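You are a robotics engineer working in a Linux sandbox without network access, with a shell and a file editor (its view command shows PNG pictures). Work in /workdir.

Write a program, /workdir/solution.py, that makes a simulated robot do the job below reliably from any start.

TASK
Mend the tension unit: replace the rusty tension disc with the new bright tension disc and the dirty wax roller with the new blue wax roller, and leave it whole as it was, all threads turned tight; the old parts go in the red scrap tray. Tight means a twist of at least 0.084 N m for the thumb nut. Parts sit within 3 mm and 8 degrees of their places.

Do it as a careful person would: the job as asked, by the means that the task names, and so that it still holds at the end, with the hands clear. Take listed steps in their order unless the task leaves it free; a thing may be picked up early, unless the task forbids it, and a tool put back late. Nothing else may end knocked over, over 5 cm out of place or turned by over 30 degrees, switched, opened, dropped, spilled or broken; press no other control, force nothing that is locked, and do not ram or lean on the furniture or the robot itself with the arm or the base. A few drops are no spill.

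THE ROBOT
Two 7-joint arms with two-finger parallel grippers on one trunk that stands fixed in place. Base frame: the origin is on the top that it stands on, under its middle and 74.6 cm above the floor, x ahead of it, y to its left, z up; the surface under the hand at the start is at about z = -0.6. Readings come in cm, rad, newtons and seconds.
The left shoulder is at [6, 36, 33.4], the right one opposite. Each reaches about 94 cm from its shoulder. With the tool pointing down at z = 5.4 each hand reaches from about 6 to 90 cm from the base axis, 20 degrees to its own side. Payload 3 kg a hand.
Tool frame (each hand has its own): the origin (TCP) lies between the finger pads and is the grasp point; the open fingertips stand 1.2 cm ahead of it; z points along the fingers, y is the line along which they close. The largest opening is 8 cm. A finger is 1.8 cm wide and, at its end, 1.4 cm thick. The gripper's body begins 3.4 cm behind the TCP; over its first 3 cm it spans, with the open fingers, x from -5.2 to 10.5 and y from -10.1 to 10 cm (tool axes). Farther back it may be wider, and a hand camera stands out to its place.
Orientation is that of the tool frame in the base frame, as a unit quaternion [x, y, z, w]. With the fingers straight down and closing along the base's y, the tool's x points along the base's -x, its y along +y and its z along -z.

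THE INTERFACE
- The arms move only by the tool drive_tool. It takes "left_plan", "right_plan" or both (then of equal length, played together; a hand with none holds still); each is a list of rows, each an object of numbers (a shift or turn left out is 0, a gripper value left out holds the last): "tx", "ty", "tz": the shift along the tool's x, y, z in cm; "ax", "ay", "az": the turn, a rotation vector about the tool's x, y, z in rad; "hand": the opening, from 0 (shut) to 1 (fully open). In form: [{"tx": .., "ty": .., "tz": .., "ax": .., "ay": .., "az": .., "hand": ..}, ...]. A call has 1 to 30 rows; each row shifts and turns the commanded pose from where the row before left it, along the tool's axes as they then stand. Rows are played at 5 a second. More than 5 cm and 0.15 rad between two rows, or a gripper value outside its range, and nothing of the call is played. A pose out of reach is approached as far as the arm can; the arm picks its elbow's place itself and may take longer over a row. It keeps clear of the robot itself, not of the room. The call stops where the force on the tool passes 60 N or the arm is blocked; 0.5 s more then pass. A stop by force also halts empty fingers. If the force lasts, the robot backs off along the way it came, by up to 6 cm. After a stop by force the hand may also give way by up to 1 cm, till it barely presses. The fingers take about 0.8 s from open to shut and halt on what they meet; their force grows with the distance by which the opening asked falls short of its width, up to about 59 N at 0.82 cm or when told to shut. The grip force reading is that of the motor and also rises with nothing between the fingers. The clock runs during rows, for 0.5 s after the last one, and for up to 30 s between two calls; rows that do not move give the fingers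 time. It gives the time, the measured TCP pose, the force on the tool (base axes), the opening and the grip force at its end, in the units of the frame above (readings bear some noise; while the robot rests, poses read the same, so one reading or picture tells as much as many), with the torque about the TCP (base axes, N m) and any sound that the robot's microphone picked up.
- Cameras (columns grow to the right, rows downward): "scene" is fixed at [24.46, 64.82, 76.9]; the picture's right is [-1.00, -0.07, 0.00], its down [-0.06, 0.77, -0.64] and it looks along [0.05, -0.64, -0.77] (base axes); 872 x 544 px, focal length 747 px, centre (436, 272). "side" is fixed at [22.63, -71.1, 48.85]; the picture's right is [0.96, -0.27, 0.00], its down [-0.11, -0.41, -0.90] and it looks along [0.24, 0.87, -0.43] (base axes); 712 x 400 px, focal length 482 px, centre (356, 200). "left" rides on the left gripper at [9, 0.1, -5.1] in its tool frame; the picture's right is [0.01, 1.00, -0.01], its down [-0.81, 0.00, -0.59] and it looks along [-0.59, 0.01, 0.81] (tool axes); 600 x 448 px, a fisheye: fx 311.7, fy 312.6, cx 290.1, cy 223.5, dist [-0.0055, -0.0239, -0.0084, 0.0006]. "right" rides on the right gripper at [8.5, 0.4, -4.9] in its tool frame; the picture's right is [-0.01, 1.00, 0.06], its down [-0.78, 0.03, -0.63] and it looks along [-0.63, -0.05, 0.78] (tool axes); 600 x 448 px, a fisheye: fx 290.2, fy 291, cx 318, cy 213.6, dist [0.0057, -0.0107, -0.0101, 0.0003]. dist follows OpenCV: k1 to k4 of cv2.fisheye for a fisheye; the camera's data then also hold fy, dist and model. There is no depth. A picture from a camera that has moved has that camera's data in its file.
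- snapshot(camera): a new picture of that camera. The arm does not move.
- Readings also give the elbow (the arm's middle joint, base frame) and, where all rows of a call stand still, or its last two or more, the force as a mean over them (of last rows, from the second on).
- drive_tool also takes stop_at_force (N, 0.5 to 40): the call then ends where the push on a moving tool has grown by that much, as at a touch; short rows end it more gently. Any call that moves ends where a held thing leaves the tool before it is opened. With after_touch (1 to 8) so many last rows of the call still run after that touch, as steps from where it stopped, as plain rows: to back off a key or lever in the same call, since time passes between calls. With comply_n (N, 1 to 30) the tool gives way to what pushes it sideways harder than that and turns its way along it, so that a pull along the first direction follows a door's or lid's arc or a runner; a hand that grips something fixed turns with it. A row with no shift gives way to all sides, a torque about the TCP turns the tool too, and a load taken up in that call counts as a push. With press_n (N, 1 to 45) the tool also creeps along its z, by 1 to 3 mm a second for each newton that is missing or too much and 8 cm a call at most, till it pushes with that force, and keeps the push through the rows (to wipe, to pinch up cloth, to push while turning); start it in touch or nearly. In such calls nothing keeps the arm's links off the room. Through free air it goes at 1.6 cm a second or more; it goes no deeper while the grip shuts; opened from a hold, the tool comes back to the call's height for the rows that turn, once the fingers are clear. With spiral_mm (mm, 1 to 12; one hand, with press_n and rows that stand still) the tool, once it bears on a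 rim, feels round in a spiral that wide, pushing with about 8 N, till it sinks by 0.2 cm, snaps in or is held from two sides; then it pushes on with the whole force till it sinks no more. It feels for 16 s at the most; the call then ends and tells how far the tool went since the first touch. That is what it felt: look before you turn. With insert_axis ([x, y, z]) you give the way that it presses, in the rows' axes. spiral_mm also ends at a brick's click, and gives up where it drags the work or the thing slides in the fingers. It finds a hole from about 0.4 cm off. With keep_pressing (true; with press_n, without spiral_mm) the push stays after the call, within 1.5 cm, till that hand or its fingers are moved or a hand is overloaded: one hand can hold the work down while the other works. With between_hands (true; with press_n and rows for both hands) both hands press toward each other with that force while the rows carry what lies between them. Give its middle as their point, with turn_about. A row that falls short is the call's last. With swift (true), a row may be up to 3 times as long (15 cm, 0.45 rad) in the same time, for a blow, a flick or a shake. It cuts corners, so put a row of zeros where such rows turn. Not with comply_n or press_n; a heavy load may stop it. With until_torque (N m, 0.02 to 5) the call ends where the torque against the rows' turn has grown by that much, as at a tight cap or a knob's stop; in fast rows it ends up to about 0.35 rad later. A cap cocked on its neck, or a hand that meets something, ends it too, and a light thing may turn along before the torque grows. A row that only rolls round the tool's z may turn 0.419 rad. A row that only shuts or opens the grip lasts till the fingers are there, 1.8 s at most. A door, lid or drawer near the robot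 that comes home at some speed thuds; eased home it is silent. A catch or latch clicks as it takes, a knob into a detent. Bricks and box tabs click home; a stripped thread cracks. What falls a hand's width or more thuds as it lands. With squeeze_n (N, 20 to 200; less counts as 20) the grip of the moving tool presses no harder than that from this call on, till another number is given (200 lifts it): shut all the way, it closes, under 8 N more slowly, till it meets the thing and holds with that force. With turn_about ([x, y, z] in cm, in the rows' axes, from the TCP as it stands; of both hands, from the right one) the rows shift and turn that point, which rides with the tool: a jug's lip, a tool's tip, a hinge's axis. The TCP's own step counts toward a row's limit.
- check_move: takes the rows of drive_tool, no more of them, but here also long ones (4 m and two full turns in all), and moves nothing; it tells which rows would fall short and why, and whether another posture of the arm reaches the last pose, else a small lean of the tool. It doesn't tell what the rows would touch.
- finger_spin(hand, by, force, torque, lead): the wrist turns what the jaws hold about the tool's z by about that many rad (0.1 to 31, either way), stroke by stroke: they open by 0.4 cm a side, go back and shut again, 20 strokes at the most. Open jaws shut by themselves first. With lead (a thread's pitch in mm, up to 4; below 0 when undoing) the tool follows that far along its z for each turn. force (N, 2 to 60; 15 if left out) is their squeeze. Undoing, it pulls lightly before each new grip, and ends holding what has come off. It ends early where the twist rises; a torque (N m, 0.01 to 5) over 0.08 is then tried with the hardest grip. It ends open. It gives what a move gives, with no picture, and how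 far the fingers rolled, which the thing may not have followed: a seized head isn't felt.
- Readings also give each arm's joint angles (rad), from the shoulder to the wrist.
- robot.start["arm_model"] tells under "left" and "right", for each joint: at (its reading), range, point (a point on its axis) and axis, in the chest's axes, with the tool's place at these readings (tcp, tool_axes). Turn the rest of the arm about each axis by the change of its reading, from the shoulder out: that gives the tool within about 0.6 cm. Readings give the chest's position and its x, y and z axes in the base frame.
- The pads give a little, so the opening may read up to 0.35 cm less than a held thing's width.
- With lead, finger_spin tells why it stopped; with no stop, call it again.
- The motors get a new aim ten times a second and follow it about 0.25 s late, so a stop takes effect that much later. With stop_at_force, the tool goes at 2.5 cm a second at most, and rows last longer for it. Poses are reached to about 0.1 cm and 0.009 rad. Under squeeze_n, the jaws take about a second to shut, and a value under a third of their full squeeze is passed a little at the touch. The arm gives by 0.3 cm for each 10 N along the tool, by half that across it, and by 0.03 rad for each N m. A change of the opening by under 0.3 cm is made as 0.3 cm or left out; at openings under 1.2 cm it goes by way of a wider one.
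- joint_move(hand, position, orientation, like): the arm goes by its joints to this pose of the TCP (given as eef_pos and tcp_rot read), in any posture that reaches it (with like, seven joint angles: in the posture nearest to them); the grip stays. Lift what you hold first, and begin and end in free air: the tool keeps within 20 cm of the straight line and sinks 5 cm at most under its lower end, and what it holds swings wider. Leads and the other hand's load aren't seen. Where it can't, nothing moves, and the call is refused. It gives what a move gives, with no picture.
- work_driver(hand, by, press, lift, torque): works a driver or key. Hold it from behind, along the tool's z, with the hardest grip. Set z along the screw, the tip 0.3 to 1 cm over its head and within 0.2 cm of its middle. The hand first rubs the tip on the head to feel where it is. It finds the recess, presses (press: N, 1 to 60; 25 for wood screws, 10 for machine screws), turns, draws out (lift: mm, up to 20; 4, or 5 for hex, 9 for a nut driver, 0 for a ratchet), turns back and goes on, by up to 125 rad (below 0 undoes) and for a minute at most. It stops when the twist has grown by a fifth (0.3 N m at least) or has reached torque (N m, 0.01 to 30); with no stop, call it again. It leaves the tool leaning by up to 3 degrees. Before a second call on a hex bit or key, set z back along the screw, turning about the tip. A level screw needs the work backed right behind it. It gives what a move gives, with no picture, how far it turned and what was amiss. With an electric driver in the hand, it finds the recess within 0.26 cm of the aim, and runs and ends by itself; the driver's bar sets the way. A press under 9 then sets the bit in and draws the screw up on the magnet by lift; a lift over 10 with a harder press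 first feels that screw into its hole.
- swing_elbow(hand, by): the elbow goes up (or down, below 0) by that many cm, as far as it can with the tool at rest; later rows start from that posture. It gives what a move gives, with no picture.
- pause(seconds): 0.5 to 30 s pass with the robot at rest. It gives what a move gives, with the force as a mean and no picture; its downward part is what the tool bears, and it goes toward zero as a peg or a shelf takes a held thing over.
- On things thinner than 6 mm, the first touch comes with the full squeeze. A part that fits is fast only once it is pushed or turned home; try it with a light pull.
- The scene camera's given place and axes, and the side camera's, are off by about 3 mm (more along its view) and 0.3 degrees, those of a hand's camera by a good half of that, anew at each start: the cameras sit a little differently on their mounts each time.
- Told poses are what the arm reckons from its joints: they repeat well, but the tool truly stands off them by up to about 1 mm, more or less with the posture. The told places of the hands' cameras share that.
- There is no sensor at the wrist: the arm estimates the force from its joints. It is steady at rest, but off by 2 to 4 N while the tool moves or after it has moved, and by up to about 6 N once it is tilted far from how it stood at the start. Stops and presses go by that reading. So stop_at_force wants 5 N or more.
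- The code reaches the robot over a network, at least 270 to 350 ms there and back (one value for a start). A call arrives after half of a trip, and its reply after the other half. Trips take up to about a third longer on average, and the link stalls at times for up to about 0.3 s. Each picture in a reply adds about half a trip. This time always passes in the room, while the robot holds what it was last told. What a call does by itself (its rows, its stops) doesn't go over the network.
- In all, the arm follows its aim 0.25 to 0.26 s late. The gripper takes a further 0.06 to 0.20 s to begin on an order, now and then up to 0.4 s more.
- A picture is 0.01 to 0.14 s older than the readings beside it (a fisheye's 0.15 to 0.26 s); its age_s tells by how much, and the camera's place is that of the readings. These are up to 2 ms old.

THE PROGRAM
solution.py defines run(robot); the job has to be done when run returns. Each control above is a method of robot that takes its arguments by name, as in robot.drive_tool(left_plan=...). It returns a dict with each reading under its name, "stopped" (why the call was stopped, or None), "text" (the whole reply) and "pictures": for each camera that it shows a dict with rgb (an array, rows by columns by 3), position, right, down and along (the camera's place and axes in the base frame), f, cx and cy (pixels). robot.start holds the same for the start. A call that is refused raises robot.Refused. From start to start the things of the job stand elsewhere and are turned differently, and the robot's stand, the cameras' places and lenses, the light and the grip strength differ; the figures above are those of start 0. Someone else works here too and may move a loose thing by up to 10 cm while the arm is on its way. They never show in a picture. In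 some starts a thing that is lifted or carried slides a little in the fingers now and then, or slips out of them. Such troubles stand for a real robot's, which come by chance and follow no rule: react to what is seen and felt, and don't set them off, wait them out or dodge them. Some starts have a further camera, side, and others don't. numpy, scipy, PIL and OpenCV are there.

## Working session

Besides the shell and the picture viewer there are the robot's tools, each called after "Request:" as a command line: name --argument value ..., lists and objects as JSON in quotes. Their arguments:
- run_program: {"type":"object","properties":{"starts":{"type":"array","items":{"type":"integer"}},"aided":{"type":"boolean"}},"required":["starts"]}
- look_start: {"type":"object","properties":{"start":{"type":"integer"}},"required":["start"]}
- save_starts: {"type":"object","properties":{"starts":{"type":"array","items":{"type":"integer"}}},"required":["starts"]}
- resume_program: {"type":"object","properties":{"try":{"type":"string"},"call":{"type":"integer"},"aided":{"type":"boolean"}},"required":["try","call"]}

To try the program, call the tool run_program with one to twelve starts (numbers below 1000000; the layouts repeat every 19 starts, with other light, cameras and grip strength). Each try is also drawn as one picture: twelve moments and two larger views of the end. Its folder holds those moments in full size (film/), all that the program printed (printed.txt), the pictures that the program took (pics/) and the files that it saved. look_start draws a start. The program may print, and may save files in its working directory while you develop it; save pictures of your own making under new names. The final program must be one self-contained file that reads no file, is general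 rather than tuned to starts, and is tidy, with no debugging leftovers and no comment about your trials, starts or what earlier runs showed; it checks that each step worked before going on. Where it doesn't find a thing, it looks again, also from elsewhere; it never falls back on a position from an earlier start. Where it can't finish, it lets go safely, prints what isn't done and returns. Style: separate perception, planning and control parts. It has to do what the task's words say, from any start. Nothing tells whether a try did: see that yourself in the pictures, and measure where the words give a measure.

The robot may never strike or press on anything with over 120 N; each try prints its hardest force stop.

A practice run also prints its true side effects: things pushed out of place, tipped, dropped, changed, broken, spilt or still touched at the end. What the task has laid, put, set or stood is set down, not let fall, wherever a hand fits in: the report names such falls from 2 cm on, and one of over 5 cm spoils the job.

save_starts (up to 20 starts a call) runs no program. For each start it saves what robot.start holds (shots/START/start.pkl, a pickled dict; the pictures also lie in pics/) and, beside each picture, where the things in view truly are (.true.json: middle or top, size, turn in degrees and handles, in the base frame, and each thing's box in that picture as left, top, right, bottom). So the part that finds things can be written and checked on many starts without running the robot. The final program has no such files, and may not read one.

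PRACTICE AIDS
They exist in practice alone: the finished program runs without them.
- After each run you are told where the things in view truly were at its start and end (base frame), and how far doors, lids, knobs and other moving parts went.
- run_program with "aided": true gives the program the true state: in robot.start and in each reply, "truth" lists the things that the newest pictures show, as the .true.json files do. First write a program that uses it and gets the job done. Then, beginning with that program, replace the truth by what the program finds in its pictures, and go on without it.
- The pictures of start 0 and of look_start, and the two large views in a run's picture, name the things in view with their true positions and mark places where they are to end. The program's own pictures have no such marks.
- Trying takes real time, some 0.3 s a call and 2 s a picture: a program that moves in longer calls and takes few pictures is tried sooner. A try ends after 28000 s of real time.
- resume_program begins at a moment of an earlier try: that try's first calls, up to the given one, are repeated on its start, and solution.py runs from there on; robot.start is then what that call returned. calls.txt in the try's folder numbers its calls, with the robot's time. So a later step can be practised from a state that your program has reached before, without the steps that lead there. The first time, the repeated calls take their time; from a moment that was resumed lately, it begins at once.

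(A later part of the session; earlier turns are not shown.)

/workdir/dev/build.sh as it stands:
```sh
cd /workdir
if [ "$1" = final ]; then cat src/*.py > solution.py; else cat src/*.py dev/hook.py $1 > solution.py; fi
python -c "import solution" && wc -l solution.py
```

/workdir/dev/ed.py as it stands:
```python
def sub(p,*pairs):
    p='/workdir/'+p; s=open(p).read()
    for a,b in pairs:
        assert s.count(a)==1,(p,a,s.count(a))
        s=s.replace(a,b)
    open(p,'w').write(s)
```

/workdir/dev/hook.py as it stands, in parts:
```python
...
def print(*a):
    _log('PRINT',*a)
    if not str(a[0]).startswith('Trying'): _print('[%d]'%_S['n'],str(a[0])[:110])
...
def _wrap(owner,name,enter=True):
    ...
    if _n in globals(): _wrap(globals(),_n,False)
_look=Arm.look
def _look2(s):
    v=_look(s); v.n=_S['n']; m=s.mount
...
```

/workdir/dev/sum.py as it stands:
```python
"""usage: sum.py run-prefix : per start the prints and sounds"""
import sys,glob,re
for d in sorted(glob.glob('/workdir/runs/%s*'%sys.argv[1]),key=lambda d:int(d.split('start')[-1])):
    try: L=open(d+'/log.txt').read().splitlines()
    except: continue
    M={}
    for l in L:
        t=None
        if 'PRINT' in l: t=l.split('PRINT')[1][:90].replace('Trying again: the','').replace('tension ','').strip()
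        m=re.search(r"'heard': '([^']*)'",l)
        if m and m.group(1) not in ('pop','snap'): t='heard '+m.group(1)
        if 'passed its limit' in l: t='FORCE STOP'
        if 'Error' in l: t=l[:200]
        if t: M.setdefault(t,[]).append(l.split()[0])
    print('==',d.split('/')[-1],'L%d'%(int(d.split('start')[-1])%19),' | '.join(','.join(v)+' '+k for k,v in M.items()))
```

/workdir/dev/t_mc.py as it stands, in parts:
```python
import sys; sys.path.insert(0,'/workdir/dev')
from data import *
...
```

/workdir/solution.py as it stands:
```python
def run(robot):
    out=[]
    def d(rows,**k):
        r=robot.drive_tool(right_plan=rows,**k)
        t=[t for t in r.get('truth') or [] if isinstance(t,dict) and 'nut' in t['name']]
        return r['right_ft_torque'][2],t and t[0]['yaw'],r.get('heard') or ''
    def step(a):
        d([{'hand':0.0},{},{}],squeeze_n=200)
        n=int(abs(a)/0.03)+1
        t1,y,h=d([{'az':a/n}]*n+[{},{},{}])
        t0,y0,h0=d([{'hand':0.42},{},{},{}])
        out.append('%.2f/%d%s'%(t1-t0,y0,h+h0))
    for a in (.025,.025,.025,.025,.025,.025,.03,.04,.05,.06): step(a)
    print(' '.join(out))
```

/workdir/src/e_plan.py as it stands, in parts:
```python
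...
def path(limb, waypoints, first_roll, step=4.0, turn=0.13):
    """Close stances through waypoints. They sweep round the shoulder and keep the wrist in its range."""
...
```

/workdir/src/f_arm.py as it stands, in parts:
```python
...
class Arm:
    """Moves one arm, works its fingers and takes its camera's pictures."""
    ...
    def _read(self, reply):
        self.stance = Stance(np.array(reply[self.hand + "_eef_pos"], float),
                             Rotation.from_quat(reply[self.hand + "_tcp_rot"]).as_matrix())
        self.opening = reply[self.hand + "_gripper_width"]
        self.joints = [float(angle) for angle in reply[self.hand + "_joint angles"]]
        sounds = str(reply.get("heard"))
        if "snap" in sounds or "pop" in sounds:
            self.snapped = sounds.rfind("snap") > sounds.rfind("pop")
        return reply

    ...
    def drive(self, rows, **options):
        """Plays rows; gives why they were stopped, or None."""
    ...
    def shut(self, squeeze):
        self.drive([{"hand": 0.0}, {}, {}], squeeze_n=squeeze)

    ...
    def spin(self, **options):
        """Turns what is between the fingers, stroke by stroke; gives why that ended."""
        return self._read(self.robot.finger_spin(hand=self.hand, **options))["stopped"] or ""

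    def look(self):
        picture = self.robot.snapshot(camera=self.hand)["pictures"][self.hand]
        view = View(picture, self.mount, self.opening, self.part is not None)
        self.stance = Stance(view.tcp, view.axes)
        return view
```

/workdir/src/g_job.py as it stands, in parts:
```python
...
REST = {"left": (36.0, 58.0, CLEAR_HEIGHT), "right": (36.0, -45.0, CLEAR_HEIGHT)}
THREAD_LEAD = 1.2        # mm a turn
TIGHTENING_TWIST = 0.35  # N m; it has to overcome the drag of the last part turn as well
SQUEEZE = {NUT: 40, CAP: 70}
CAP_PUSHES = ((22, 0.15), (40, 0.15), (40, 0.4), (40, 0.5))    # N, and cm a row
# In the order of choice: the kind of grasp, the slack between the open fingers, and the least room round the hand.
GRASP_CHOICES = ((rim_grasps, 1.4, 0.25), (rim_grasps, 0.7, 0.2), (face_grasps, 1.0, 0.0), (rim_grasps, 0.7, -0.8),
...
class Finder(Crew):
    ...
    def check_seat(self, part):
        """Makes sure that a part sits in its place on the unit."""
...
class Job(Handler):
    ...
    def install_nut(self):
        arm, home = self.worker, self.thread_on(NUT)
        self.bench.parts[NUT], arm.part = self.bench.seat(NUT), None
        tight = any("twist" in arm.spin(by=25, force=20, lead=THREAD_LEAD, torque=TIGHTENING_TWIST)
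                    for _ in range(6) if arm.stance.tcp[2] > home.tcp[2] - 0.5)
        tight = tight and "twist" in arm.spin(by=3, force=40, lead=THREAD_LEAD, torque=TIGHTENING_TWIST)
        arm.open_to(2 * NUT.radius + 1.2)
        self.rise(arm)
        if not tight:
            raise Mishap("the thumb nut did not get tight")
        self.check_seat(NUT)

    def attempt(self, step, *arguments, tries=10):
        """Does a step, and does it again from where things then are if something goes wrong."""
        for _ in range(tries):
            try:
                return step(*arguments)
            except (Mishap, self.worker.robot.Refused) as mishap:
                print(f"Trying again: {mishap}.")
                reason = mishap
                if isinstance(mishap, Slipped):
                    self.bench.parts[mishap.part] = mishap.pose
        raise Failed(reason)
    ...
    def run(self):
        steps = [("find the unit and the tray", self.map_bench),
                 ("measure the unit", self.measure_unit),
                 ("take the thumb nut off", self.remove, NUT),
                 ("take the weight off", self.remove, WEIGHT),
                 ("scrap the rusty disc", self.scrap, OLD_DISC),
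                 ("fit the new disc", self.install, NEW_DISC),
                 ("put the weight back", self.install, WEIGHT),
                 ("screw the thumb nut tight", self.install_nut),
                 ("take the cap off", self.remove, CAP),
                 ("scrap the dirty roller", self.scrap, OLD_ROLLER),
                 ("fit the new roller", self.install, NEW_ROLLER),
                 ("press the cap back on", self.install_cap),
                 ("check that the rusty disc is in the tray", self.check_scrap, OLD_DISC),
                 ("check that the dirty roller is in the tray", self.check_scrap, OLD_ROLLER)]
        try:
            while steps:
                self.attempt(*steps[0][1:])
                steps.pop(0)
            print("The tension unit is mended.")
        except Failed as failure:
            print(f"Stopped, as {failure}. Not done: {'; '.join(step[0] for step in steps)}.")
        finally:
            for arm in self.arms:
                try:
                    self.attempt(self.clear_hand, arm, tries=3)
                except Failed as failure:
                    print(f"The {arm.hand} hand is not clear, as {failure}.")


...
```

```bash
cd /workdir && cat > /tmp/e.py <<'EOF'
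import sys; sys.path.insert(0,'/workdir/dev')
from ed import sub
sub('src/g_job.py',
('''        tight = any("twist" in arm.spin(by=25, force=20, lead=THREAD_LEAD, torque=TIGHTENING_TWIST)
                    for _ in range(6) if arm.stance.tcp[2] > home.tcp[2] - 0.5)
        tight = tight and "twist" in arm.spin(by=3, force=40, lead=THREAD_LEAD, torque=TIGHTENING_TWIST)
''','''        tight = any(arm.spin(by=25, force=20, lead=THREAD_LEAD, torque=SPIN_TWIST) and self.tighten(arm)
                    for _ in range(8) if arm.stance.tcp[2] > home.tcp[2] - 0.5)
'''),
('''        self.check_seat(NUT)
''','''        self.check_seat(NUT)

    def tighten(self, arm):
        """Nudges the nut on till it bears twice the twist asked for, three times running; gives whether it does."""
        arm.drive([{"az": -6 * NUDGE}] * 4 + [{}])
        running = 0
        for _ in range(24):
            running = running + 1 if arm.nudge(NUDGE) > 2 * TIGHT else 0
            if running == 3:
                return True
        return False
'''),
('''THREAD_LEAD = 1.2        # mm a turn
TIGHTENING_TWIST = 0.35  # N m; it has to overcome the drag of the last part turn as well
''','''THREAD_LEAD = 1.2    # mm a turn
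TIGHT = 0.084        # N m; the least twist of a tight nut
SPIN_TWIST = 0.35    # N m; ends the spinning, and lies above what the moving wrist reads by itself
NUDGE = 0.025        # the turn of one tightening stroke
'''),
('''        except Failed as failure:
            print(f"Stopped''','''        except Exception as failure:
            print(f"Stopped'''))
sub('src/f_arm.py',
('''        self.opening = reply[self.hand + "_gripper_width"]
''','''        self.opening, self.twist = reply[self.hand + "_gripper_width"], reply[self.hand + "_ft_torque"][2]
'''),
('''    def look(self):
''','''    def nudge(self, turn):
        """Grips hard, turns a little and lets go; gives the twist that this took.

        The reading drifts whenever the arm moves, so the twist is taken from its drop as the fingers open.
        """
        self.shut(200)
        self.drive([{"az": turn}, {}, {}, {}])
        loaded = self.twist
        self.drive([{"hand": (self.opening + 0.8) / 8}, {}, {}, {}])
        return loaded - self.twist

    def look(self):
'''))
sub('dev/hook.py',
('''_look=Arm.look
''','''_wrap(Arm,'nudge',False)
_look=Arm.look
'''))
EOF
python /tmp/e.py; sh dev/build.sh
```

```text
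1928 solution.py
```

Request:
run_program --starts '[91,92,93,94,95,96,97,98]' --aided true

```text
start 91: the program ran to its end; ended at 1068 s after 381 calls; force stops 0; side effects: none; picture: runs/051_start91/film.png
truly, at the start (base frame, cm): bed disc middle [28.0, 17.2, 4.5], turned -86.0 degrees; bright tension disc middle [37.4, 22.3, 0.3], turned -129.0 degrees; tension weight middle [28.0, 17.2, 6.1], turned -86.0 degrees; blue wax roller middle [25.7, 41.3, 1.8], turned -142.0 degrees; thumb nut middle [28.0, 17.2, 8.2], turned -86.0 degrees; retaining cap middle [28.6, 7.4, 6.8], turned -86.0 degrees; rusty tension disc middle [28.0, 17.2, 5.3], turned -86.0 degrees; dirty wax roller middle [28.6, 7.4, 4.9], turned -86.0 degrees; scrap top [33.2, -16.0, 0.2], turned -95.0 degrees; leaflet middle [57.9, 13.1, 13.6], turned -81.0 degrees; red scrap tray middle [33.2, -16.0, 1.3], turned -95.0 degrees
truly, at the end (base frame, cm): bed disc middle [28.0, 17.3, 4.5], turned -86.0 degrees; bright tension disc middle [28.0, 17.3, 5.3], turned 156.0 degrees; tension weight middle [28.0, 17.2, 6.1], turned -91.0 degrees; blue wax roller middle [28.6, 7.4, 4.9], turned -176.0 degrees; thumb nut middle [28.0, 17.2, 8.2], turned -145.0 degrees; retaining cap middle [28.6, 7.4, 6.8], turned -82.0 degrees; rusty tension disc middle [33.6, -13.3, 0.7], turned -120.0 degrees; dirty wax roller middle [33.1, -18.8, 1.0], turned -101.0 degrees; scrap top [33.3, -16.0, 0.2], turned -95.0 degrees
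[380] The tension unit is mended.

start 92: the program ran to its end; ended at 1061 s after 374 calls; force stops 0; side effects: none; picture: runs/051_start92/film.png
truly, at the start (base frame, cm): bed disc middle [36.9, 10.9, 4.5], turned -86.0 degrees; bright tension disc middle [40.5, 37.3, 1.6], turned -12.0 degrees; tension weight middle [36.9, 10.9, 6.0], turned -86.0 degrees; blue wax roller middle [27.3, 14.9, 0.7], turned -157.0 degrees; thumb nut middle [36.9, 10.9, 8.1], turned -86.0 degrees; retaining cap middle [37.5, 1.2, 6.7], turned -86.0 degrees; rusty tension disc middle [36.9, 10.9, 5.3], turned -86.0 degrees; dirty wax roller middle [37.5, 1.2, 4.9], turned -86.0 degrees; scrap top [39.0, -22.9, 0.3], turned -91.0 degrees; leaflet middle [59.2, 11.3, 12.9], turned -90.0 degrees; red scrap tray middle [39.0, -22.9, 1.4], turned -91.0 degrees
truly, at the end (base frame, cm): bed disc middle [36.9, 10.9, 4.5], turned -86.0 degrees; bright tension disc middle [36.8, 10.9, 5.3], turned -76.0 degrees; tension weight middle [36.9, 10.8, 6.0], turned -86.0 degrees; blue wax roller middle [37.5, 1.2, 4.9], turned -84.0 degrees; thumb nut middle [36.9, 10.9, 8.1], turned 81.0 degrees; retaining cap middle [37.5, 1.2, 6.7], turned -87.0 degrees; rusty tension disc middle [39.0, -20.2, 0.8], turned -87.0 degrees; dirty wax roller middle [39.0, -25.8, 1.1], turned -86.0 degrees; scrap top [39.0, -22.9, 0.3], turned -91.0 degrees; red scrap tray middle [39.0, -22.9, 1.4], turned -91.0 degrees
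[373] The tension unit is mended.

start 93: the program ran to its end; ended at 1074 s after 366 calls; force stops 0; side effects: none; picture: runs/051_start93/film.png
truly, at the start (base frame, cm): bed disc middle [35.2, 15.2, 4.2], turned -94.0 degrees; bright tension disc middle [44.8, 2.7, 0.1], turned -168.0 degrees; tension weight middle [35.2, 15.2, 5.8], turned -94.0 degrees; blue wax roller middle [29.4, 22.0, 0.4], turned -47.0 degrees; thumb nut middle [35.2, 15.2, 7.9], turned -94.0 degrees; retaining cap middle [34.4, 5.5, 6.5], turned -94.0 degrees; rusty tension disc middle [35.2, 15.2, 5.1], turned -94.0 degrees; dirty wax roller middle [34.4, 5.5, 4.7], turned -94.0 degrees; scrap top [35.0, -19.7, 0.0], turned -87.0 degrees; leaflet middle [67.1, 6.1, 12.8], turned -97.0 degrees
truly, at the end (base frame, cm): bed disc middle [35.2, 15.2, 4.2], turned -94.0 degrees; bright tension disc middle [35.2, 15.2, 5.1], turned 132.0 degrees; tension weight middle [35.2, 15.3, 5.8], turned -101.0 degrees; blue wax roller middle [34.4, 5.6, 4.7], turned -94.0 degrees; thumb nut middle [35.2, 15.2, 7.9], turned -177.0 degrees; retaining cap middle [34.4, 5.5, 6.5], turned -94.0 degrees; rusty tension disc middle [34.8, -16.7, 0.5], turned -93.0 degrees; dirty wax roller middle [34.9, -22.4, 0.8], turned -94.0 degrees; scrap top [35.0, -19.7, 0.0], turned -87.0 degrees; red scrap tray middle [35.0, -19.7, 1.0], turned -87.0 degrees
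[365] The tension unit is mended.

start 94: the program ran to its end; ended at 1323 s after 410 calls; force stops 0; side effects: none; picture: runs/051_start94/film.png
truly, at the start (base frame, cm): bed disc middle [33.2, 16.5, 4.2], turned -88.0 degrees; bright tension disc middle [36.4, 37.1, 1.3], turned 143.0 degrees; tension weight middle [33.2, 16.5, 5.7], turned -88.0 degrees; blue wax roller middle [34.5, 43.1, 1.6], turned 156.0 degrees; thumb nut middle [33.2, 16.5, 7.8], turned -88.0 degrees; retaining cap middle [33.5, 6.9, 6.4], turned -88.0 degrees; rusty tension disc middle [33.2, 16.5, 5.0], turned -88.0 degrees; dirty wax roller middle [33.5, 6.9, 4.6], turned -88.0 degrees; scrap top [38.3, -15.6, 0.1], turned -98.0 degrees; leaflet middle [59.4, 18.0, 12.6], turned -73.0 degrees; red scrap tray middle [38.3, -15.6, 1.2], turned -98.0 degrees
truly, at the end (base frame, cm): bed disc middle [33.2, 16.5, 4.2], turned -88.0 degrees; bright tension disc middle [33.1, 16.5, 5.0], turned 81.0 degrees; tension weight middle [33.2, 16.4, 5.7], turned -88.0 degrees; blue wax roller middle [33.5, 6.9, 4.6], turned 91.0 degrees; thumb nut middle [33.2, 16.5, 7.8], turned 138.0 degrees; retaining cap middle [33.5, 6.9, 6.4], turned -87.0 degrees; rusty tension disc middle [37.9, -18.4, 0.5], turned -118.0 degrees; dirty wax roller middle [38.7, -12.8, 0.8], turned -103.0 degrees; scrap top [38.3, -15.6, 0.1], turned -98.0 degrees
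[409] The tension unit is mended.

start 95: the program ran to its end; ended at 1007 s after 347 calls; force stops 0; side effects: none; picture: runs/051_start95/film.png
truly, at the start (base frame, cm): bed disc middle [25.2, 17.2, 4.0], turned -84.0 degrees; bright tension disc middle [30.7, 27.4, -0.1], turned 121.0 degrees; tension weight middle [25.2, 17.2, 5.5], turned -84.0 degrees; blue wax roller middle [19.0, 12.2, 0.2], turned -160.0 degrees; thumb nut middle [25.2, 17.2, 7.6], turned -84.0 degrees; retaining cap middle [26.2, 7.6, 6.2], turned -84.0 degrees; rusty tension disc middle [25.2, 17.2, 4.8], turned -84.0 degrees; dirty wax roller middle [26.2, 7.6, 4.4], turned -84.0 degrees; scrap top [30.8, -14.3, -0.2], turned -67.0 degrees; leaflet middle [57.1, 2.9, 12.0], turned -78.0 degrees; red scrap tray middle [30.8, -14.3, 0.8], turned -67.0 degrees
truly, at the end (base frame, cm): bed disc middle [25.2, 17.2, 4.0], turned -85.0 degrees; bright tension disc middle [25.2, 17.2, 4.8], turned -163.0 degrees; tension weight middle [25.2, 17.2, 5.5], turned -90.0 degrees; blue wax roller middle [26.2, 7.6, 4.4], turned -85.0 degrees; thumb nut middle [25.2, 17.2, 7.6], turned 176.0 degrees; retaining cap middle [26.2, 7.6, 6.2], turned 171.0 degrees; rusty tension disc middle [29.7, -11.7, 0.3], turned -84.0 degrees; dirty wax roller middle [31.8, -16.9, 0.5], turned -69.0 degrees; scrap top [30.8, -14.3, -0.2], turned -67.0 degrees
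[346] The tension unit is mended.

start 96: the program ran to its end; ended at 1152 s after 400 calls; force stops 0; side effects: none; picture: runs/051_start96/film.png
truly, at the start (base frame, cm): bed disc middle [38.3, 23.3, 4.6], turned -91.0 degrees; bright tension disc middle [43.5, 51.9, 1.6], turned 39.0 degrees; tension weight middle [38.3, 23.3, 6.1], turned -91.0 degrees; blue wax roller middle [49.0, 31.4, 0.7], turned -109.0 degrees; thumb nut middle [38.3, 23.3, 8.3], turned -91.0 degrees; retaining cap middle [38.2, 13.6, 6.8], turned -91.0 degrees; rusty tension disc middle [38.3, 23.3, 5.4], turned -91.0 degrees; dirty wax roller middle [38.2, 13.6, 5.0], turned -91.0 degrees; scrap top [40.8, -10.7, 0.4], turned -84.0 degrees; leaflet middle [67.7, 27.4, 14.2], turned -84.0 degrees; red scrap tray middle [40.8, -10.7, 1.5], turned -84.0 degrees
truly, at the end (base frame, cm): bed disc middle [38.4, 23.4, 4.6], turned -90.0 degrees; bright tension disc middle [38.3, 23.4, 5.4], turned -6.0 degrees; tension weight middle [38.4, 23.3, 6.1], turned -93.0 degrees; blue wax roller middle [38.2, 13.6, 5.0], turned -180.0 degrees; thumb nut middle [38.3, 23.3, 8.3], turned 85.0 degrees; retaining cap middle [38.2, 13.6, 6.8], turned -91.0 degrees; rusty tension disc middle [40.4, -7.9, 0.8], turned -90.0 degrees; dirty wax roller middle [41.1, -13.5, 1.1], turned -91.0 degrees; scrap top [40.9, -10.6, 0.4], turned -84.0 degrees
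[399] The tension unit is mended.

start 97: the program ran to its end; ended at 1050 s after 379 calls; force stops 0; side effects: none; picture: runs/051_start97/film.png
truly, at the start (base frame, cm): bed disc middle [34.4, 9.9, 4.5], turned -92.0 degrees; bright tension disc middle [50.8, 34.9, 0.4], turned 107.0 degrees; tension weight middle [34.4, 9.9, 6.1], turned -92.0 degrees; blue wax roller middle [28.0, 5.6, 0.7], turned -132.0 degrees; thumb nut middle [34.4, 9.9, 8.2], turned -92.0 degrees; retaining cap middle [34.1, 0.0, 6.8], turned -92.0 degrees; rusty tension disc middle [34.4, 9.9, 5.4], turned -92.0 degrees; dirty wax roller middle [34.1, 0.0, 5.0], turned -92.0 degrees; scrap top [32.8, -24.7, 0.2], turned -86.0 degrees; leaflet middle [60.0, -8.3, 14.1], turned -84.0 degrees; red scrap tray middle [32.8, -24.7, 1.3], turned -86.0 degrees
truly, at the end (base frame, cm): bed disc middle [34.4, 9.8, 4.5], turned -92.0 degrees; bright tension disc middle [34.4, 9.8, 5.4], turned 136.0 degrees; tension weight middle [34.4, 9.9, 6.1], turned -92.0 degrees; blue wax roller middle [34.1, 0.1, 5.0], turned -92.0 degrees; thumb nut middle [34.4, 9.9, 8.2], turned 163.0 degrees; retaining cap middle [34.1, 0.0, 6.8], turned -60.0 degrees; rusty tension disc middle [32.6, -21.9, 0.7], turned -92.0 degrees; dirty wax roller middle [32.8, -27.5, 1.0], turned -91.0 degrees; scrap top [32.8, -24.7, 0.2], turned -86.0 degrees; red scrap tray middle [32.8, -24.7, 1.3], turned -86.0 degrees
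[378] The tension unit is mended.

start 98: the program ran to its end; ended at 1165 s after 361 calls; force stops 0; side effects: none; picture: runs/051_start98/film.png
truly, at the start (base frame, cm): bed disc middle [36.0, 13.1, 4.1], turned -91.0 degrees; bright tension disc middle [17.5, 26.6, 0.2], turned -59.0 degrees; tension weight middle [36.0, 13.1, 5.6], turned -91.0 degrees; blue wax roller middle [46.5, 8.3, 0.5], turned -151.0 degrees; thumb nut middle [36.0, 13.1, 7.6], turned -91.0 degrees; retaining cap middle [35.8, 3.9, 6.3], turned -91.0 degrees; rusty tension disc middle [36.0, 13.1, 4.9], turned -91.0 degrees; dirty wax roller middle [35.8, 3.9, 4.6], turned -91.0 degrees; scrap top [36.4, -20.0, 0.2], turned -79.0 degrees; leaflet middle [63.4, 1.4, 12.7], turned -91.0 degrees; red scrap tray middle [36.4, -20.0, 1.4], turned -79.0 degrees
truly, at the end (base frame, cm): bed disc middle [35.9, 13.1, 4.1], turned -93.0 degrees; bright tension disc middle [35.9, 13.1, 4.9], turned -105.0 degrees; tension weight middle [35.9, 13.1, 5.6], turned -97.0 degrees; blue wax roller middle [35.8, 3.9, 4.6], turned 179.0 degrees; thumb nut middle [36.0, 13.1, 7.6], turned -171.0 degrees; retaining cap middle [35.8, 3.9, 6.3], turned -92.0 degrees; rusty tension disc middle [36.0, -17.3, 0.6], turned -82.0 degrees; dirty wax roller middle [37.0, -22.8, 0.9], turned -76.0 degrees; scrap top [36.5, -20.0, 0.2], turned -79.0 degrees; red scrap tray middle [36.5, -20.0, 1.4], turned -79.0 degrees
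[360] The tension unit is mended.
```

```bash
cd /workdir; python dev/sum.py 051; for r in runs/051*; do echo $r $(grep "= nudge" $r/log.txt | awk '{print $5}'); done; grep -h -B1 "'by': -25" runs/051*/log.txt | grep stop_at | cut -c1-170
```

```text
== 051_start91 L15 380 The unit is mended.
== 051_start92 L16 373 The unit is mended.
== 051_start93 L17 115 bright disc is not to be seen where it was. | 365 The unit is mended.
== 051_start94 L18 409 The unit is mended.
== 051_start95 L0 346 The unit is mended.
== 051_start96 L1 399 The unit is mended.
== 051_start97 L2 378 The unit is mended.
== 051_start98 L3 360 The unit is mended.
runs/051_start91 0.08 0.10 0.18 0.57 0.48
runs/051_start92 0.07 0.31 0.41 0.56
runs/051_start93 0.02 0.07 0.24 0.63 0.40
runs/051_start94 0.07 0.11 0.15 0.49 0.61 0.18
runs/051_start95 0.09 0.20 0.26 0.39
runs/051_start96 0.06 0.25 0.41 0.37
runs/051_start97 0.07 0.46 0.54 0.61
runs/051_start98 0.08 0.16 0.48 0.52 0.55
 39    85    . drive_tool r {'right_plan': 11, 'stop_at_force': 11} [27.96, 17.22, 9.08] F [-0.8, 1.1, 0.2] Tz 0.14 w 2.67 q7 0.068 row 7: touch 
 39    83    . drive_tool r {'right_plan': 11, 'stop_at_force': 11} [36.88, 10.88, 8.94] F [-1.4, -0.8, 0.4] Tz -0.09 w 2.7 q7 0.162 row 7: touch 
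 39    83    . drive_tool r {'right_plan': 11, 'stop_at_force': 11} [35.16, 15.18, 8.67] F [1.1, -0.7, 0.0] Tz -0.12 w 2.71 q7 0.218 row 7: touch 
 39    85    . drive_tool r {'right_plan': 11, 'stop_at_force': 11} [33.15, 16.5, 8.59] F [0.1, -1.4, 1.4] Tz -0.1 w 2.68 q7 0.25 row 8: touch 
 39    79    . drive_tool r {'right_plan': 11, 'stop_at_force': 11} [25.21, 17.18, 8.37] F [-1.9, 1.8, -0.3] Tz 0.12 w 2.63 q7 0.086 row 7: touch 
 39    84    . drive_tool r {'right_plan': 11, 'stop_at_force': 11} [38.38, 23.28, 9.07] F [-2.0, 0.5, -0.7] Tz 0.0 w 2.73 q7 0.195 row 8: touch 
 39    80    . drive_tool r {'right_plan': 11, 'stop_at_force': 11} [34.3, 9.79, 8.98] F [0.5, -0.3, 0.5] Tz 0.09 w 2.73 q7 0.145 row 7: touch 
 39    85    . drive_tool r {'right_plan': 11, 'stop_at_force': 11} [35.94, 13.14, 8.39] F [0.9, -1.1, 1.9] Tz -0.04 w 2.55 q7 0.152 row 7: touch 
```

```bash
cd /workdir && sh dev/build.sh final && wc -l solution.py && awk 'length>120' solution.py | head && python -m py_compile solution.py && grep -n -i -E "open\(|pickle|truth|debug|dev|hook|start [0-9]|trial" solution.py | head -30
```

```text
1852 solution.py
1852 solution.py
706:def trial_axes(part, flat):
719:                     frame=frame) for axis in trial_axes(part, flat)]
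```

```bash
cd /workdir && sed -n 1,520p solution.py
```

```text
"""Mends the tension unit: swaps the tension disc and the wax roller, and scraps the old ones.

Lengths are in cm and angles in rad, in the robot's base frame unless a name says otherwise.
The file has four parts: perception, planning, control, and the job that ties them together.
"""
from dataclasses import dataclass, field, replace

import cv2
import numpy as np
from scipy import ndimage
from scipy.optimize import least_squares
from scipy.spatial.transform import Rotation

UP = np.array([0.0, 0.0, 1.0])
HANDS = ("right", "left")


class Failed(Exception):
    """A step did not work, even after trying again."""


class Mishap(Exception):
    """Something went otherwise than planned; the step can be tried again."""


class Blocked(Mishap):
    """A hand did not get where it was sent."""


class Slipped(Mishap):
    """A part left the fingers, at about a known pose."""

    def __init__(self, part, pose):
        super().__init__(f"the {part.name} slipped out of the fingers")
        self.part, self.pose = part, pose


def unit(v):
    return v / np.linalg.norm(v, axis=-1, keepdims=True)


def turned(rotvec):
    return Rotation.from_rotvec(rotvec).as_matrix()


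def heading(yaw):
    return np.array([np.cos(yaw), np.sin(yaw), 0.0])


def at_height(point, z):
    return np.array([point[0], point[1], z], float)


def gap(a, b):
    """Level distance between two points."""
    return float(np.hypot(a[0] - b[0], a[1] - b[1]))


def wrapped(angle, period=2 * np.pi):
    return (angle + period / 2) % period - period / 2


def angle_between(a, b):
    return float(np.arccos(np.clip(a @ b, -1, 1)))


def swing(a, b):
    """The shortest rotation that takes direction a to direction b."""
    axis = np.cross(a, b)
    size = np.linalg.norm(axis)
    if size < 1e-9:
        return np.eye(3) if a @ b > 0 else turned(np.pi * unit(np.cross(a, [0.6, 0.8, 0.0])))
    return turned(axis / size * np.arctan2(size, a @ b))


def downward(yaw, pitch=0.0):
    """Tool axes with the fingers down and the camera looking along the heading yaw."""
    return turned(UP * yaw) @ turned([0.0, -pitch, 0.0]) @ np.diag([-1.0, 1.0, -1.0])


# ------------------------------------------------------------------------------------------
# Perception
# ------------------------------------------------------------------------------------------

def camera_axes(picture):
    return Rotation.from_matrix(np.column_stack([picture[k] for k in ("right", "down", "along")])).as_matrix()


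class Mount:
    """How a camera sits on its hand as told, how it is found to sit off that, and its colour cast."""

    def __init__(self, picture, tcp, axes):
        self.place = axes.T @ (np.asarray(picture["position"], float) - tcp)
        self.axes = axes.T @ camera_axes(picture)
        self.shift, self.turn = np.zeros(3), np.zeros(3)
        self.cast = None


def tones_of(rgb):
    """Logarithms of red over green, of blue over green, and of the brightness."""
    level = np.log(rgb + 6.0)
    return np.stack([level[..., 0] - level[..., 1], level[..., 2] - level[..., 1],
                     np.log(rgb.mean(-1) + 6.0)], -1)


class View:
    """One picture of a hand camera, with the pose of the tool that carried it."""

    def __init__(self, picture, mount, opening, loaded=False):
        self.rgb = np.asarray(picture["rgb"], np.float32)
        self.mount, self.opening, self.loaded = mount, opening, loaded
        self.axes = camera_axes(picture) @ mount.axes.T
        self.tcp = np.asarray(picture["position"], float) - self.axes @ mount.place
        self.focal = np.array([picture["f"], picture["fy"]])
        self.centre = np.array([picture["cx"], picture["cy"]])
        self.distortion = np.asarray(picture["dist"], float)
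        self._slopes = {}
        self._tones = None

    @property
    def eye(self):
        return self.tcp + self.axes @ (self.mount.place + self.mount.shift)

    @property
    def eye_axes(self):
        return self.axes @ turned(self.mount.turn) @ self.mount.axes

    def _bent(self, angle):
        k, square = self.distortion, angle * angle
        return angle * (1 + square * (k[0] + square * (k[1] + square * (k[2] + square * k[3]))))

    def project(self, points):
        local = (points - self.eye) @ self.eye_axes
        radius = np.maximum(np.hypot(local[..., 0], local[..., 1]), 1e-9)
        angle = np.minimum(np.arctan2(radius, local[..., 2]), 1.3)
        return self.centre + local[..., :2] * self.focal * (self._bent(angle) / radius)[..., None]

    def sees(self, points):
        """Whether points lie in the picture and not behind the own hand."""
        pixels = self.project(points)
        size = np.array(self.rgb.shape[1::-1])
        seen = np.all((pixels > 3) & (pixels < size - 4), -1)
        seen &= unit(points - self.eye) @ self.eye_axes[:, 2] > 0.6
        eye, local = self.mount.place, (points - self.tcp) @ self.axes
        for x in (-1.0, 0.2, 1.4):
            share = (eye[0] - x) / np.maximum(eye[0] - local[..., 0], 1e-6)
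            out = np.abs(eye[1] + share * (local[..., 1] - eye[1])) - self.opening / 2
            z = eye[2] + share * (local[..., 2] - eye[2])
            finger = (out > -0.5) & (out < 2.3 + 0.6 * (1.2 - z)) & (z < 1.5)
            load = self.loaded & (out < 0.3) & (z < 2.9)
            seen &= ~((share < 1) & (finger | load | (z < -2.8)))
        return seen

    @property
    def tones(self):
        """The picture's tones less those of the table top."""
        if self._tones is None:
            tones = tones_of(cv2.GaussianBlur(self.rgb, (0, 0), 0.8))
            some = tones[20:280:4, 80:520:4].reshape(-1, 3)
            some = some[some[:, 2] > 3.5]
            if self.mount.cast is None:
                cast = np.zeros(2)
                for reach in (0.45, 0.25, 0.12, 0.08):
                    cast = np.median(some[np.linalg.norm(some[:, :2] - cast, axis=1) < reach, :2], 0)
                self.mount.cast = cast
            grey = some[np.linalg.norm(some[:, :2] - self.mount.cast, axis=1) < 0.08]
            level = np.median(grey[:, 2]) if len(grey) > 50 else np.log(120.0)
            self._tones = tones - np.append(self.mount.cast, level).astype(np.float32)
        return self._tones

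    def tones_at(self, points):
        return sampled(self.tones, self.project(points))

    def slopes(self, blur):
        """How the three colours change along the columns and along the rows."""
        if blur not in self._slopes:
            smooth = cv2.GaussianBlur(np.sqrt(self.rgb + 10), (0, 0), blur)
            self._slopes[blur] = [cv2.Scharr(smooth, -1, *order, scale=np.hypot(blur, 1.0) / 32)
                                  for order in ((1, 0), (0, 1))]
        return self._slopes[blur]


def sampled(image, pixels):
    """An image's values at an array of pixel positions."""
    flat = pixels.reshape(-1, pixels.shape[-2], 2).astype(np.float32)
    values = cv2.remap(image, flat, None, cv2.INTER_LINEAR, borderMode=cv2.BORDER_REPLICATE)
    return values.reshape(pixels.shape[:-1] + image.shape[2:])


def level_grid(middle, half, step):
    """A square level grid of points round a middle; its rows go along x."""
    line = np.arange(-half, half + step / 2, step)
    return middle + np.stack(np.broadcast_arrays(line[:, None], line[None, :], 0.0), -1)


def between(value, low, high, soft):
    """1 inside a range, falling to 0 over a soft margin round it."""
    return np.clip(np.minimum(value - low, high - value) / soft + 1, 0, 1)


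@dataclass(frozen=True)
class Colour:
    """Ranges of the three tones, taken against the table's."""
    red: tuple
    blue: tuple
    light: tuple

    def likeness(self, tones):
        return (between(tones[..., 0], *self.red, 0.06) * between(tones[..., 1], *self.blue, 0.08)
                * between(tones[..., 2], *self.light, 0.12))


@dataclass(frozen=True)
class Part:
    """A round part at its nominal size. Each ring is a circular edge: radius, height, kind."""
    name: str
    radius: float
    height: float
    colour: Colour
    rings: tuple
    reach: float              # how far under its top the fingertips take it
    proof: float              # the least evidence for a fit to count as this part
    two_sided: bool = False   # the same either way up
    square: float = 0.0       # side of its square hole

    def half_height(self, pose):
        """How far it reaches above and below its middle in a pose."""
        return (self.height / 2 * abs(pose.axis[2]) + self.radius * np.sin(pose.tilt)) * pose.scale

    def width(self, held):
        """How far it keeps the fingers apart, in a pose in the tool's frame."""
        return (self.height if is_held_by_faces(held) else 2 * self.radius) * held.scale


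def is_held_by_faces(held):
    return abs(held.axis[1]) > 0.7


SURE, LIKELY, SEATED = 0.52, 0.42, 0.36    # scores of a fit

GREY = Colour((-0.06, 0.06), (-0.05, 0.05), (-0.4, 0.22))
RED = Colour((0.8, 4), (-3, 0.9), (-1.3, 0.5))
PLATE = Colour((-5, -0.5), (-0.6, 0.7), (-1.2, 0.5))
SHINE = Colour((-0.08, 0.12), (-0.12, 0.06), (0.2, 2))
COLOURLESS = Colour((-0.12, 0.16), (-0.2, 0.1), (-1.2, 2))

DISC_RINGS = ((2.23, 0.97, "top"), (2.08, 0.96, "top hole"), (1.98, 0.40, "crease"),
              (0.52, 0.19, "top hole"), (2.14, 0.33, "foot"), (0.52, 0.0, "foot hole"))
ROLLER_RINGS = ((2.1, 1.54, "top"), (2.1, 0.0, "foot"))

NUT = Part("thumb nut", 1.39, 1.16, Colour((-0.42, 0.15), (-0.2, 0.3), (-4, -0.65)),
           ((1.40, 1.09, "top outline"), (1.40, 0.07, "foot outline"), (0.48, 1.16, "top hole"),
            (0.48, 0.0, "foot hole")), reach=0.95, proof=12, two_sided=True)
WEIGHT = Part("tension weight", 1.36, 2.0, Colour((0.12, 0.75), (-5, -0.6), (-1.8, 0.5)),
              ((1.32, 1.96, "top outline"), (1.32, 0.04, "foot outline"), (0.55, 2.0, "top hole"),
               (0.55, 0.0, "foot hole")), reach=1.0, proof=12, two_sided=True)
CAP = Part("retaining cap", 1.44, 1.37, Colour((0.1, 0.5), (-5, -0.85), (-0.8, 0.7)),
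           ((1.40, 1.33, "top outline"), (1.43, 0.0, "foot outline"), (0.42, 0.0, "foot hole")),
           reach=1.15, proof=10)
OLD_DISC = Part("rusty tension disc", 2.2, 0.97, Colour((0.25, 1.0), (-4, -0.35), (-2.4, -0.62)),
                DISC_RINGS, reach=0.8, proof=31)
NEW_DISC = replace(OLD_DISC, name="bright tension disc", colour=SHINE)
OLD_ROLLER = Part("dirty wax roller", 2.1, 1.54, Colour((0.09, 0.35), (-0.9, -0.19), (-1.2, 0.18)),
                  ROLLER_RINGS, reach=1.3, proof=20, two_sided=True, square=1.05)
NEW_ROLLER = replace(OLD_ROLLER, name="blue wax roller", colour=Colour((-0.6, -0.17), (0.0, 0.36), (-0.7, 0.8)))


@dataclass
class Pose:
    """Where a part is: its middle, the direction of its top, and that of a side of its square hole."""
    middle: np.ndarray
    axis: np.ndarray = field(default_factory=UP.copy)
    side: np.ndarray = None
    scale: float = 1.0
    score: float = 0.0        # how much of its outline lies on image edges
    evidence: float = 0.0     # the same, weighed by the length of the outline

    @property
    def tilt(self):
        return angle_between(self.axis, UP)

    @property
    def merit(self):
        """Ranks fits against each other; evidence alone would favour the side of a part that shows more edges."""
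        return self.evidence * self.score ** 1.5

    def moved(self, rotation, shift):
        """This pose as seen from a frame in which the present one stands at rotation and shift."""
        side = None if self.side is None else rotation @ self.side
        return replace(self, middle=rotation @ self.middle + shift, axis=rotation @ self.axis, side=side)

    def spun(self, rotation, shift=0.0):
        """This pose turned about its middle, and shifted."""
        return self.moved(rotation, self.middle - rotation @ self.middle + shift)

    def cross_axes(self):
        first = swing(UP, self.axis)[:, 0] if self.side is None else self.side
        return first, np.cross(self.axis, first)


def outline(part, pose, view):
    """Points on the part's edges that a view should show, and the edges' directions there."""
    first, second = pose.cross_axes()
    axis, scale = pose.axis, pose.scale
    foot = pose.middle - axis * part.height * scale / 2
    points, directions = [], []
    for radius, height, kind in part.rings:
        angles = np.linspace(0, 2 * np.pi, int(14 + 18 * radius), endpoint=False)[:, None]
        outward = np.cos(angles) * first + np.sin(angles) * second
        ring = foot + scale * (height * axis + radius * outward)
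        to_eye = unit(view.eye - ring)
        wall = np.sum(outward * to_eye, 1)
        face = to_eye @ axis * (-1 if kind.startswith("foot") else 1)
        if kind == "crease":
            shown = (wall < -0.08) & (face > 0.3)
        elif kind.endswith("hole"):
            shown = face > 0.3
        elif kind.endswith("outline"):
            shown = wall * face < 0
        else:
            shown = (wall > 0) | (face > 0.15)
        points.append(ring[shown])
        directions.append(np.cross(axis, outward[shown]))
    to_eye = view.eye - pose.middle
    across = to_eye - axis * (to_eye @ axis)
    if np.linalg.norm(across) > 0.5 * np.linalg.norm(to_eye):
        low = min(height for radius, height, _ in part.rings if radius > 0.9 * part.radius)
        cosine = part.radius * scale / np.linalg.norm(across)
        heights = np.arange(low + 0.2, part.height - 0.15, 0.25)[:, None]
        for sign in (-1, 1):
            outward = cosine * unit(across) + sign * np.sqrt(1 - cosine ** 2) * np.cross(axis, unit(across))
            points.append(foot + scale * (heights * axis + part.radius * outward))
            directions.append(np.tile(axis, (len(heights), 1)))
    if pose.side is not None and abs(unit(to_eye) @ axis) > 0.3:
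        face = pose.middle + np.sign(to_eye @ axis) * axis * part.height * scale / 2
        steps = np.linspace(-0.35, 0.35, 6)[:, None]
        for out, along in ((first, second), (-first, second), (second, first), (-second, first)):
            points.append(face + part.square * scale * (out / 2 + steps * along))
            directions.append(np.tile(along, (len(steps), 1)))
    points, directions = np.vstack(points), np.vstack(directions)
    seen = view.sees(points) | (np.linalg.norm(points - view.tcp, axis=1) < 3)
    seen &= seen.mean() > 0.6
    return points[seen], directions[seen]


def edges_across(view, pixels, normals, reach, count=6):
    """For each pixel, the offsets and strengths of the best image edges on a line through it."""
    offsets = np.arange(-reach - 1, reach + 1.01, 0.5)
    line = pixels[:, None] + offsets[:, None] * normals[:, None]
    by_column, by_row = (sampled(slope, line) for slope in view.slopes(0.7))
    nx, ny = normals[:, 0, None, None], normals[:, 1, None, None]
    across = np.linalg.norm(by_column * nx + by_row * ny, axis=-1)
    along = np.linalg.norm(by_column * ny - by_row * nx, axis=-1)
    across = ndimage.gaussian_filter1d(across, 0.8, axis=1)
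    strength = np.maximum(across ** 2 - 2 * along ** 2, 0) / (across ** 2 + 0.08 ** 2)
    strength *= 0.6 + 0.4 * across / (across + 0.4)
    before, here, after = across[:, :-2], across[:, 1:-1], across[:, 2:]
    strength = strength[:, 1:-1] * ((here > before) & (here >= after))
    places = offsets[1:-1] + np.clip(0.25 * (after - before) / np.maximum(2 * here - before - after, 1e-6), -1, 1)
    best = np.argsort(-strength, axis=1)[:, :count]
    return np.take_along_axis(places, best, 1), np.take_along_axis(strength, best, 1)


def edge_model(part, pose, views, frame, spread):
    """The outline's nearby image edges, and how far each of the seven changes of the pose moves it."""
    rates, places, strengths = [], [], []
    for view in views:
        points, directions = outline(part, pose, view)
        if len(points) < 20:
            continue
        pixels = view.project(points)
        normals = unit(view.project(points + 1e-3 * directions) - pixels)[:, ::-1] * [1, -1]
        push = np.column_stack([np.sum((view.project(points + 1e-3 * step) - pixels) * normals, 1) * 1e3
                                for step in np.eye(3)])
        arms = points - pose.middle
        rate = np.column_stack([push @ frame, np.cross(arms, push) @ frame, np.sum(arms * push, 1)])
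        reach = float(np.clip(2.2 * np.linalg.norm(rate * spread, axis=1).max(), 4, 30))
        found = edges_across(view, pixels, normals, reach)
        rates.append(rate), places.append(found[0]), strengths.append(found[1])
    return [np.vstack(rows).astype(np.float32) for rows in (rates, places, strengths)] if rates else None


def edge_support(model, changes, width):
    """For each change of the pose, the mean strength of the image edges that the outline then lies on."""
    rates, places, strengths = model
    miss = ((changes.astype(np.float32) @ rates.T)[..., None] - places) / np.float32(width)
    return (strengths / (1 + miss * miss)).max(-1).mean(-1)


def fit(part, pose, views, shift=0.3, tilt=0.0, size=0.0, frame=np.eye(3)):
    """The pose near a given one at which the part's outline lies best on the edges in the views.

    shift, tilt and size tell how far off the given pose may be, along and about the frame's axes.
    """
    spread = np.concatenate([np.broadcast_to(shift, 3), np.broadcast_to(tilt, 3), [size]])
    if pose.side is not None:
        spread[3:6] = np.maximum(spread[3:6], 0.06 * np.abs(pose.axis @ frame))
    chance = np.random.default_rng(0)
    total = np.zeros(7)
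    stiffness = 0.004 / np.maximum(spread, 1e-6) ** 2
    for share in (1.0, 0.5, 0.2):
        model = edge_model(part, pose, views, frame, spread * share)
        if model is None:
            return replace(pose, score=0.0, evidence=0.0)
        changes = chance.normal(size=(600, 7)) * spread * share
        for width in np.geomspace(1 + 2 * share, 0.8, 9):
            cost = (changes + total) ** 2 @ stiffness - edge_support(model, changes, width)
            best = changes[np.argsort(cost)[:25]]
            blend = chance.normal(size=(200, len(best))) / np.sqrt(len(best))
            changes = np.vstack([best, best[chance.integers(0, 12, 200)] + 0.8 * blend @ (best - best.mean(0))])
        change = best[:3].mean(0)
        total += change
        pose = pose.spun(turned(frame @ change[3:6]), frame @ change[:3])
        pose.scale *= 1 + change[6]
        pose.score = float(edge_support(model, change[None], 1.2)[0])
        pose.evidence = (pose.score - 0.2) * len(model[0]) / len(views)
    return pose


def with_square(part, pose, view):
    """The pose with the direction of the square hole's side, as the view shows it."""
    if not part.square:
        return pose
    first, second = replace(pose, side=None).cross_axes()
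    face = pose.middle + pose.axis * np.sign((view.eye - pose.middle) @ pose.axis) * part.height * pose.scale / 2
    flat = level_grid(np.zeros(3), 1.15, 0.03)
    light = np.exp(view.tones_at(face + flat[..., :1] * first + flat[..., 1:2] * second)[..., 2])
    hole = largest_patch(light < (np.percentile(light, 12) + np.percentile(light, 55)) / 2)
    spots = flat[hole] @ [1, 1j, 0]
    angle = np.angle(-np.sum((spots - spots.mean()) ** 4)) / 4
    return replace(pose, side=np.cos(angle) * first + np.sin(angle) * second)


def largest_patch(mask):
    labels, _ = ndimage.label(mask)
    return labels == 1 + np.argmax(np.bincount(labels.ravel(), minlength=2)[1:])


@dataclass
class Block:
    """An upright thing: a box with rounded corners, whose top may rise along its first axis."""
    middle: np.ndarray
    top: float
    half: tuple = (0.0, 0.0)
    yaw: float = 0.0
    rounding: float = 0.0
    slope: float = 0.0

    def local(self, points):
        return (points[..., :2] - self.middle[:2]) @ turned(UP * self.yaw)[:2, :2]

    def point(self, first, second):
        return at_height(self.middle, self.top) + turned(UP * self.yaw) @ [first, second, 0.0]

    def beside(self, points):
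        """Level distance from the block, below 0 inside it."""
        out = np.abs(self.local(points)) - self.half
        return np.linalg.norm(np.maximum(out, 0), axis=-1) + np.minimum(out.max(-1), 0) - self.rounding

    def above(self, points):
        rise = self.slope * np.minimum(self.local(points)[..., 0] - self.half[0], 0)
        return (points[..., 2] - self.top - rise) / np.hypot(1, self.slope)


# The unit's build at its nominal size. Heights count from the top of the tension stud.
POST_SPACING = 9.67
TABLE_LEVEL, PLATE_LEVEL, PIN_LEVEL = -8.8, -5.6, -1.65
SEAT_LEVEL = {NUT: -1.16, WEIGHT: -3.68, OLD_DISC: -3.88, NEW_DISC: -3.88,
              CAP: -2.66, OLD_ROLLER: -4.56, NEW_ROLLER: -4.56}
ON_STUD = (NUT, WEIGHT, OLD_DISC, NEW_DISC)
TRAY_RIM, TRAY_FLOOR, BOARD_TOP = 2.9, 0.4, 1.2


class Bench:
    """What is known of the workplace."""

    def __init__(self, shoulders):
        self.shoulders = shoulders
        self.table, self.scale = -0.6, 1.0
        self.stud = self.pin = None
        self.plate = self.tray = self.board = self.leaflet = None
        self.parts = {}       # the poses of the parts that lie or sit somewhere
        self.last_place = {}  # where each part was before it was last looked for
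        self.fitted = set()   # the parts that sit in their places on the unit
        self.shunned = []     # spots that turned out not to be free
        self.missed = []      # places where a hand on its way to a part did not see it
        self.barred = []      # grasps on the way to which the hand met something

    def set_posts(self, stud, pin):
        self.scale = gap(stud, pin) / POST_SPACING
        self.stud, self.pin = stud, at_height(pin, stud[2] + PIN_LEVEL * self.scale)
        rise = stud[2] + TABLE_LEVEL * self.scale - self.table
        self.table += rise
        for block in filter(None, (self.tray, self.board, self.leaflet)):
            block.top += rise
        self.plate = Block((stud + pin) / 2, stud[2] + PLATE_LEVEL * self.scale,
                           (13 * self.scale, 3.6 * self.scale), np.arctan2(*(pin - stud)[1::-1]))

    def post(self, part):
        return self.stud if part in ON_STUD else self.pin

    def lying(self, part, ground):
        """The pose of a part that lies flat on a point."""
        return Pose(ground + UP * part.height * self.scale / 2, scale=self.scale)

    def seat(self, part):
        pose = self.lying(part, at_height(self.post(part), self.stud[2] + SEAT_LEVEL[part] * self.scale))
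        return replace(pose, side=heading(self.plate.yaw) if part.square else None)

    def entry(self, part):
        """How high over its seat a part is when it leaves its post."""
        return self.post(part)[2] - self.stud[2] - SEAT_LEVEL[part] * self.scale

    def is_at_post(self, part, point):
        return gap(point, self.post(part)) < 2.0

    def parts_at(self, point):
        return [part for part, pose in self.parts.items() if pose.score and gap(point, pose.middle) < 1.5]

    def has_double(self, part, point):
```

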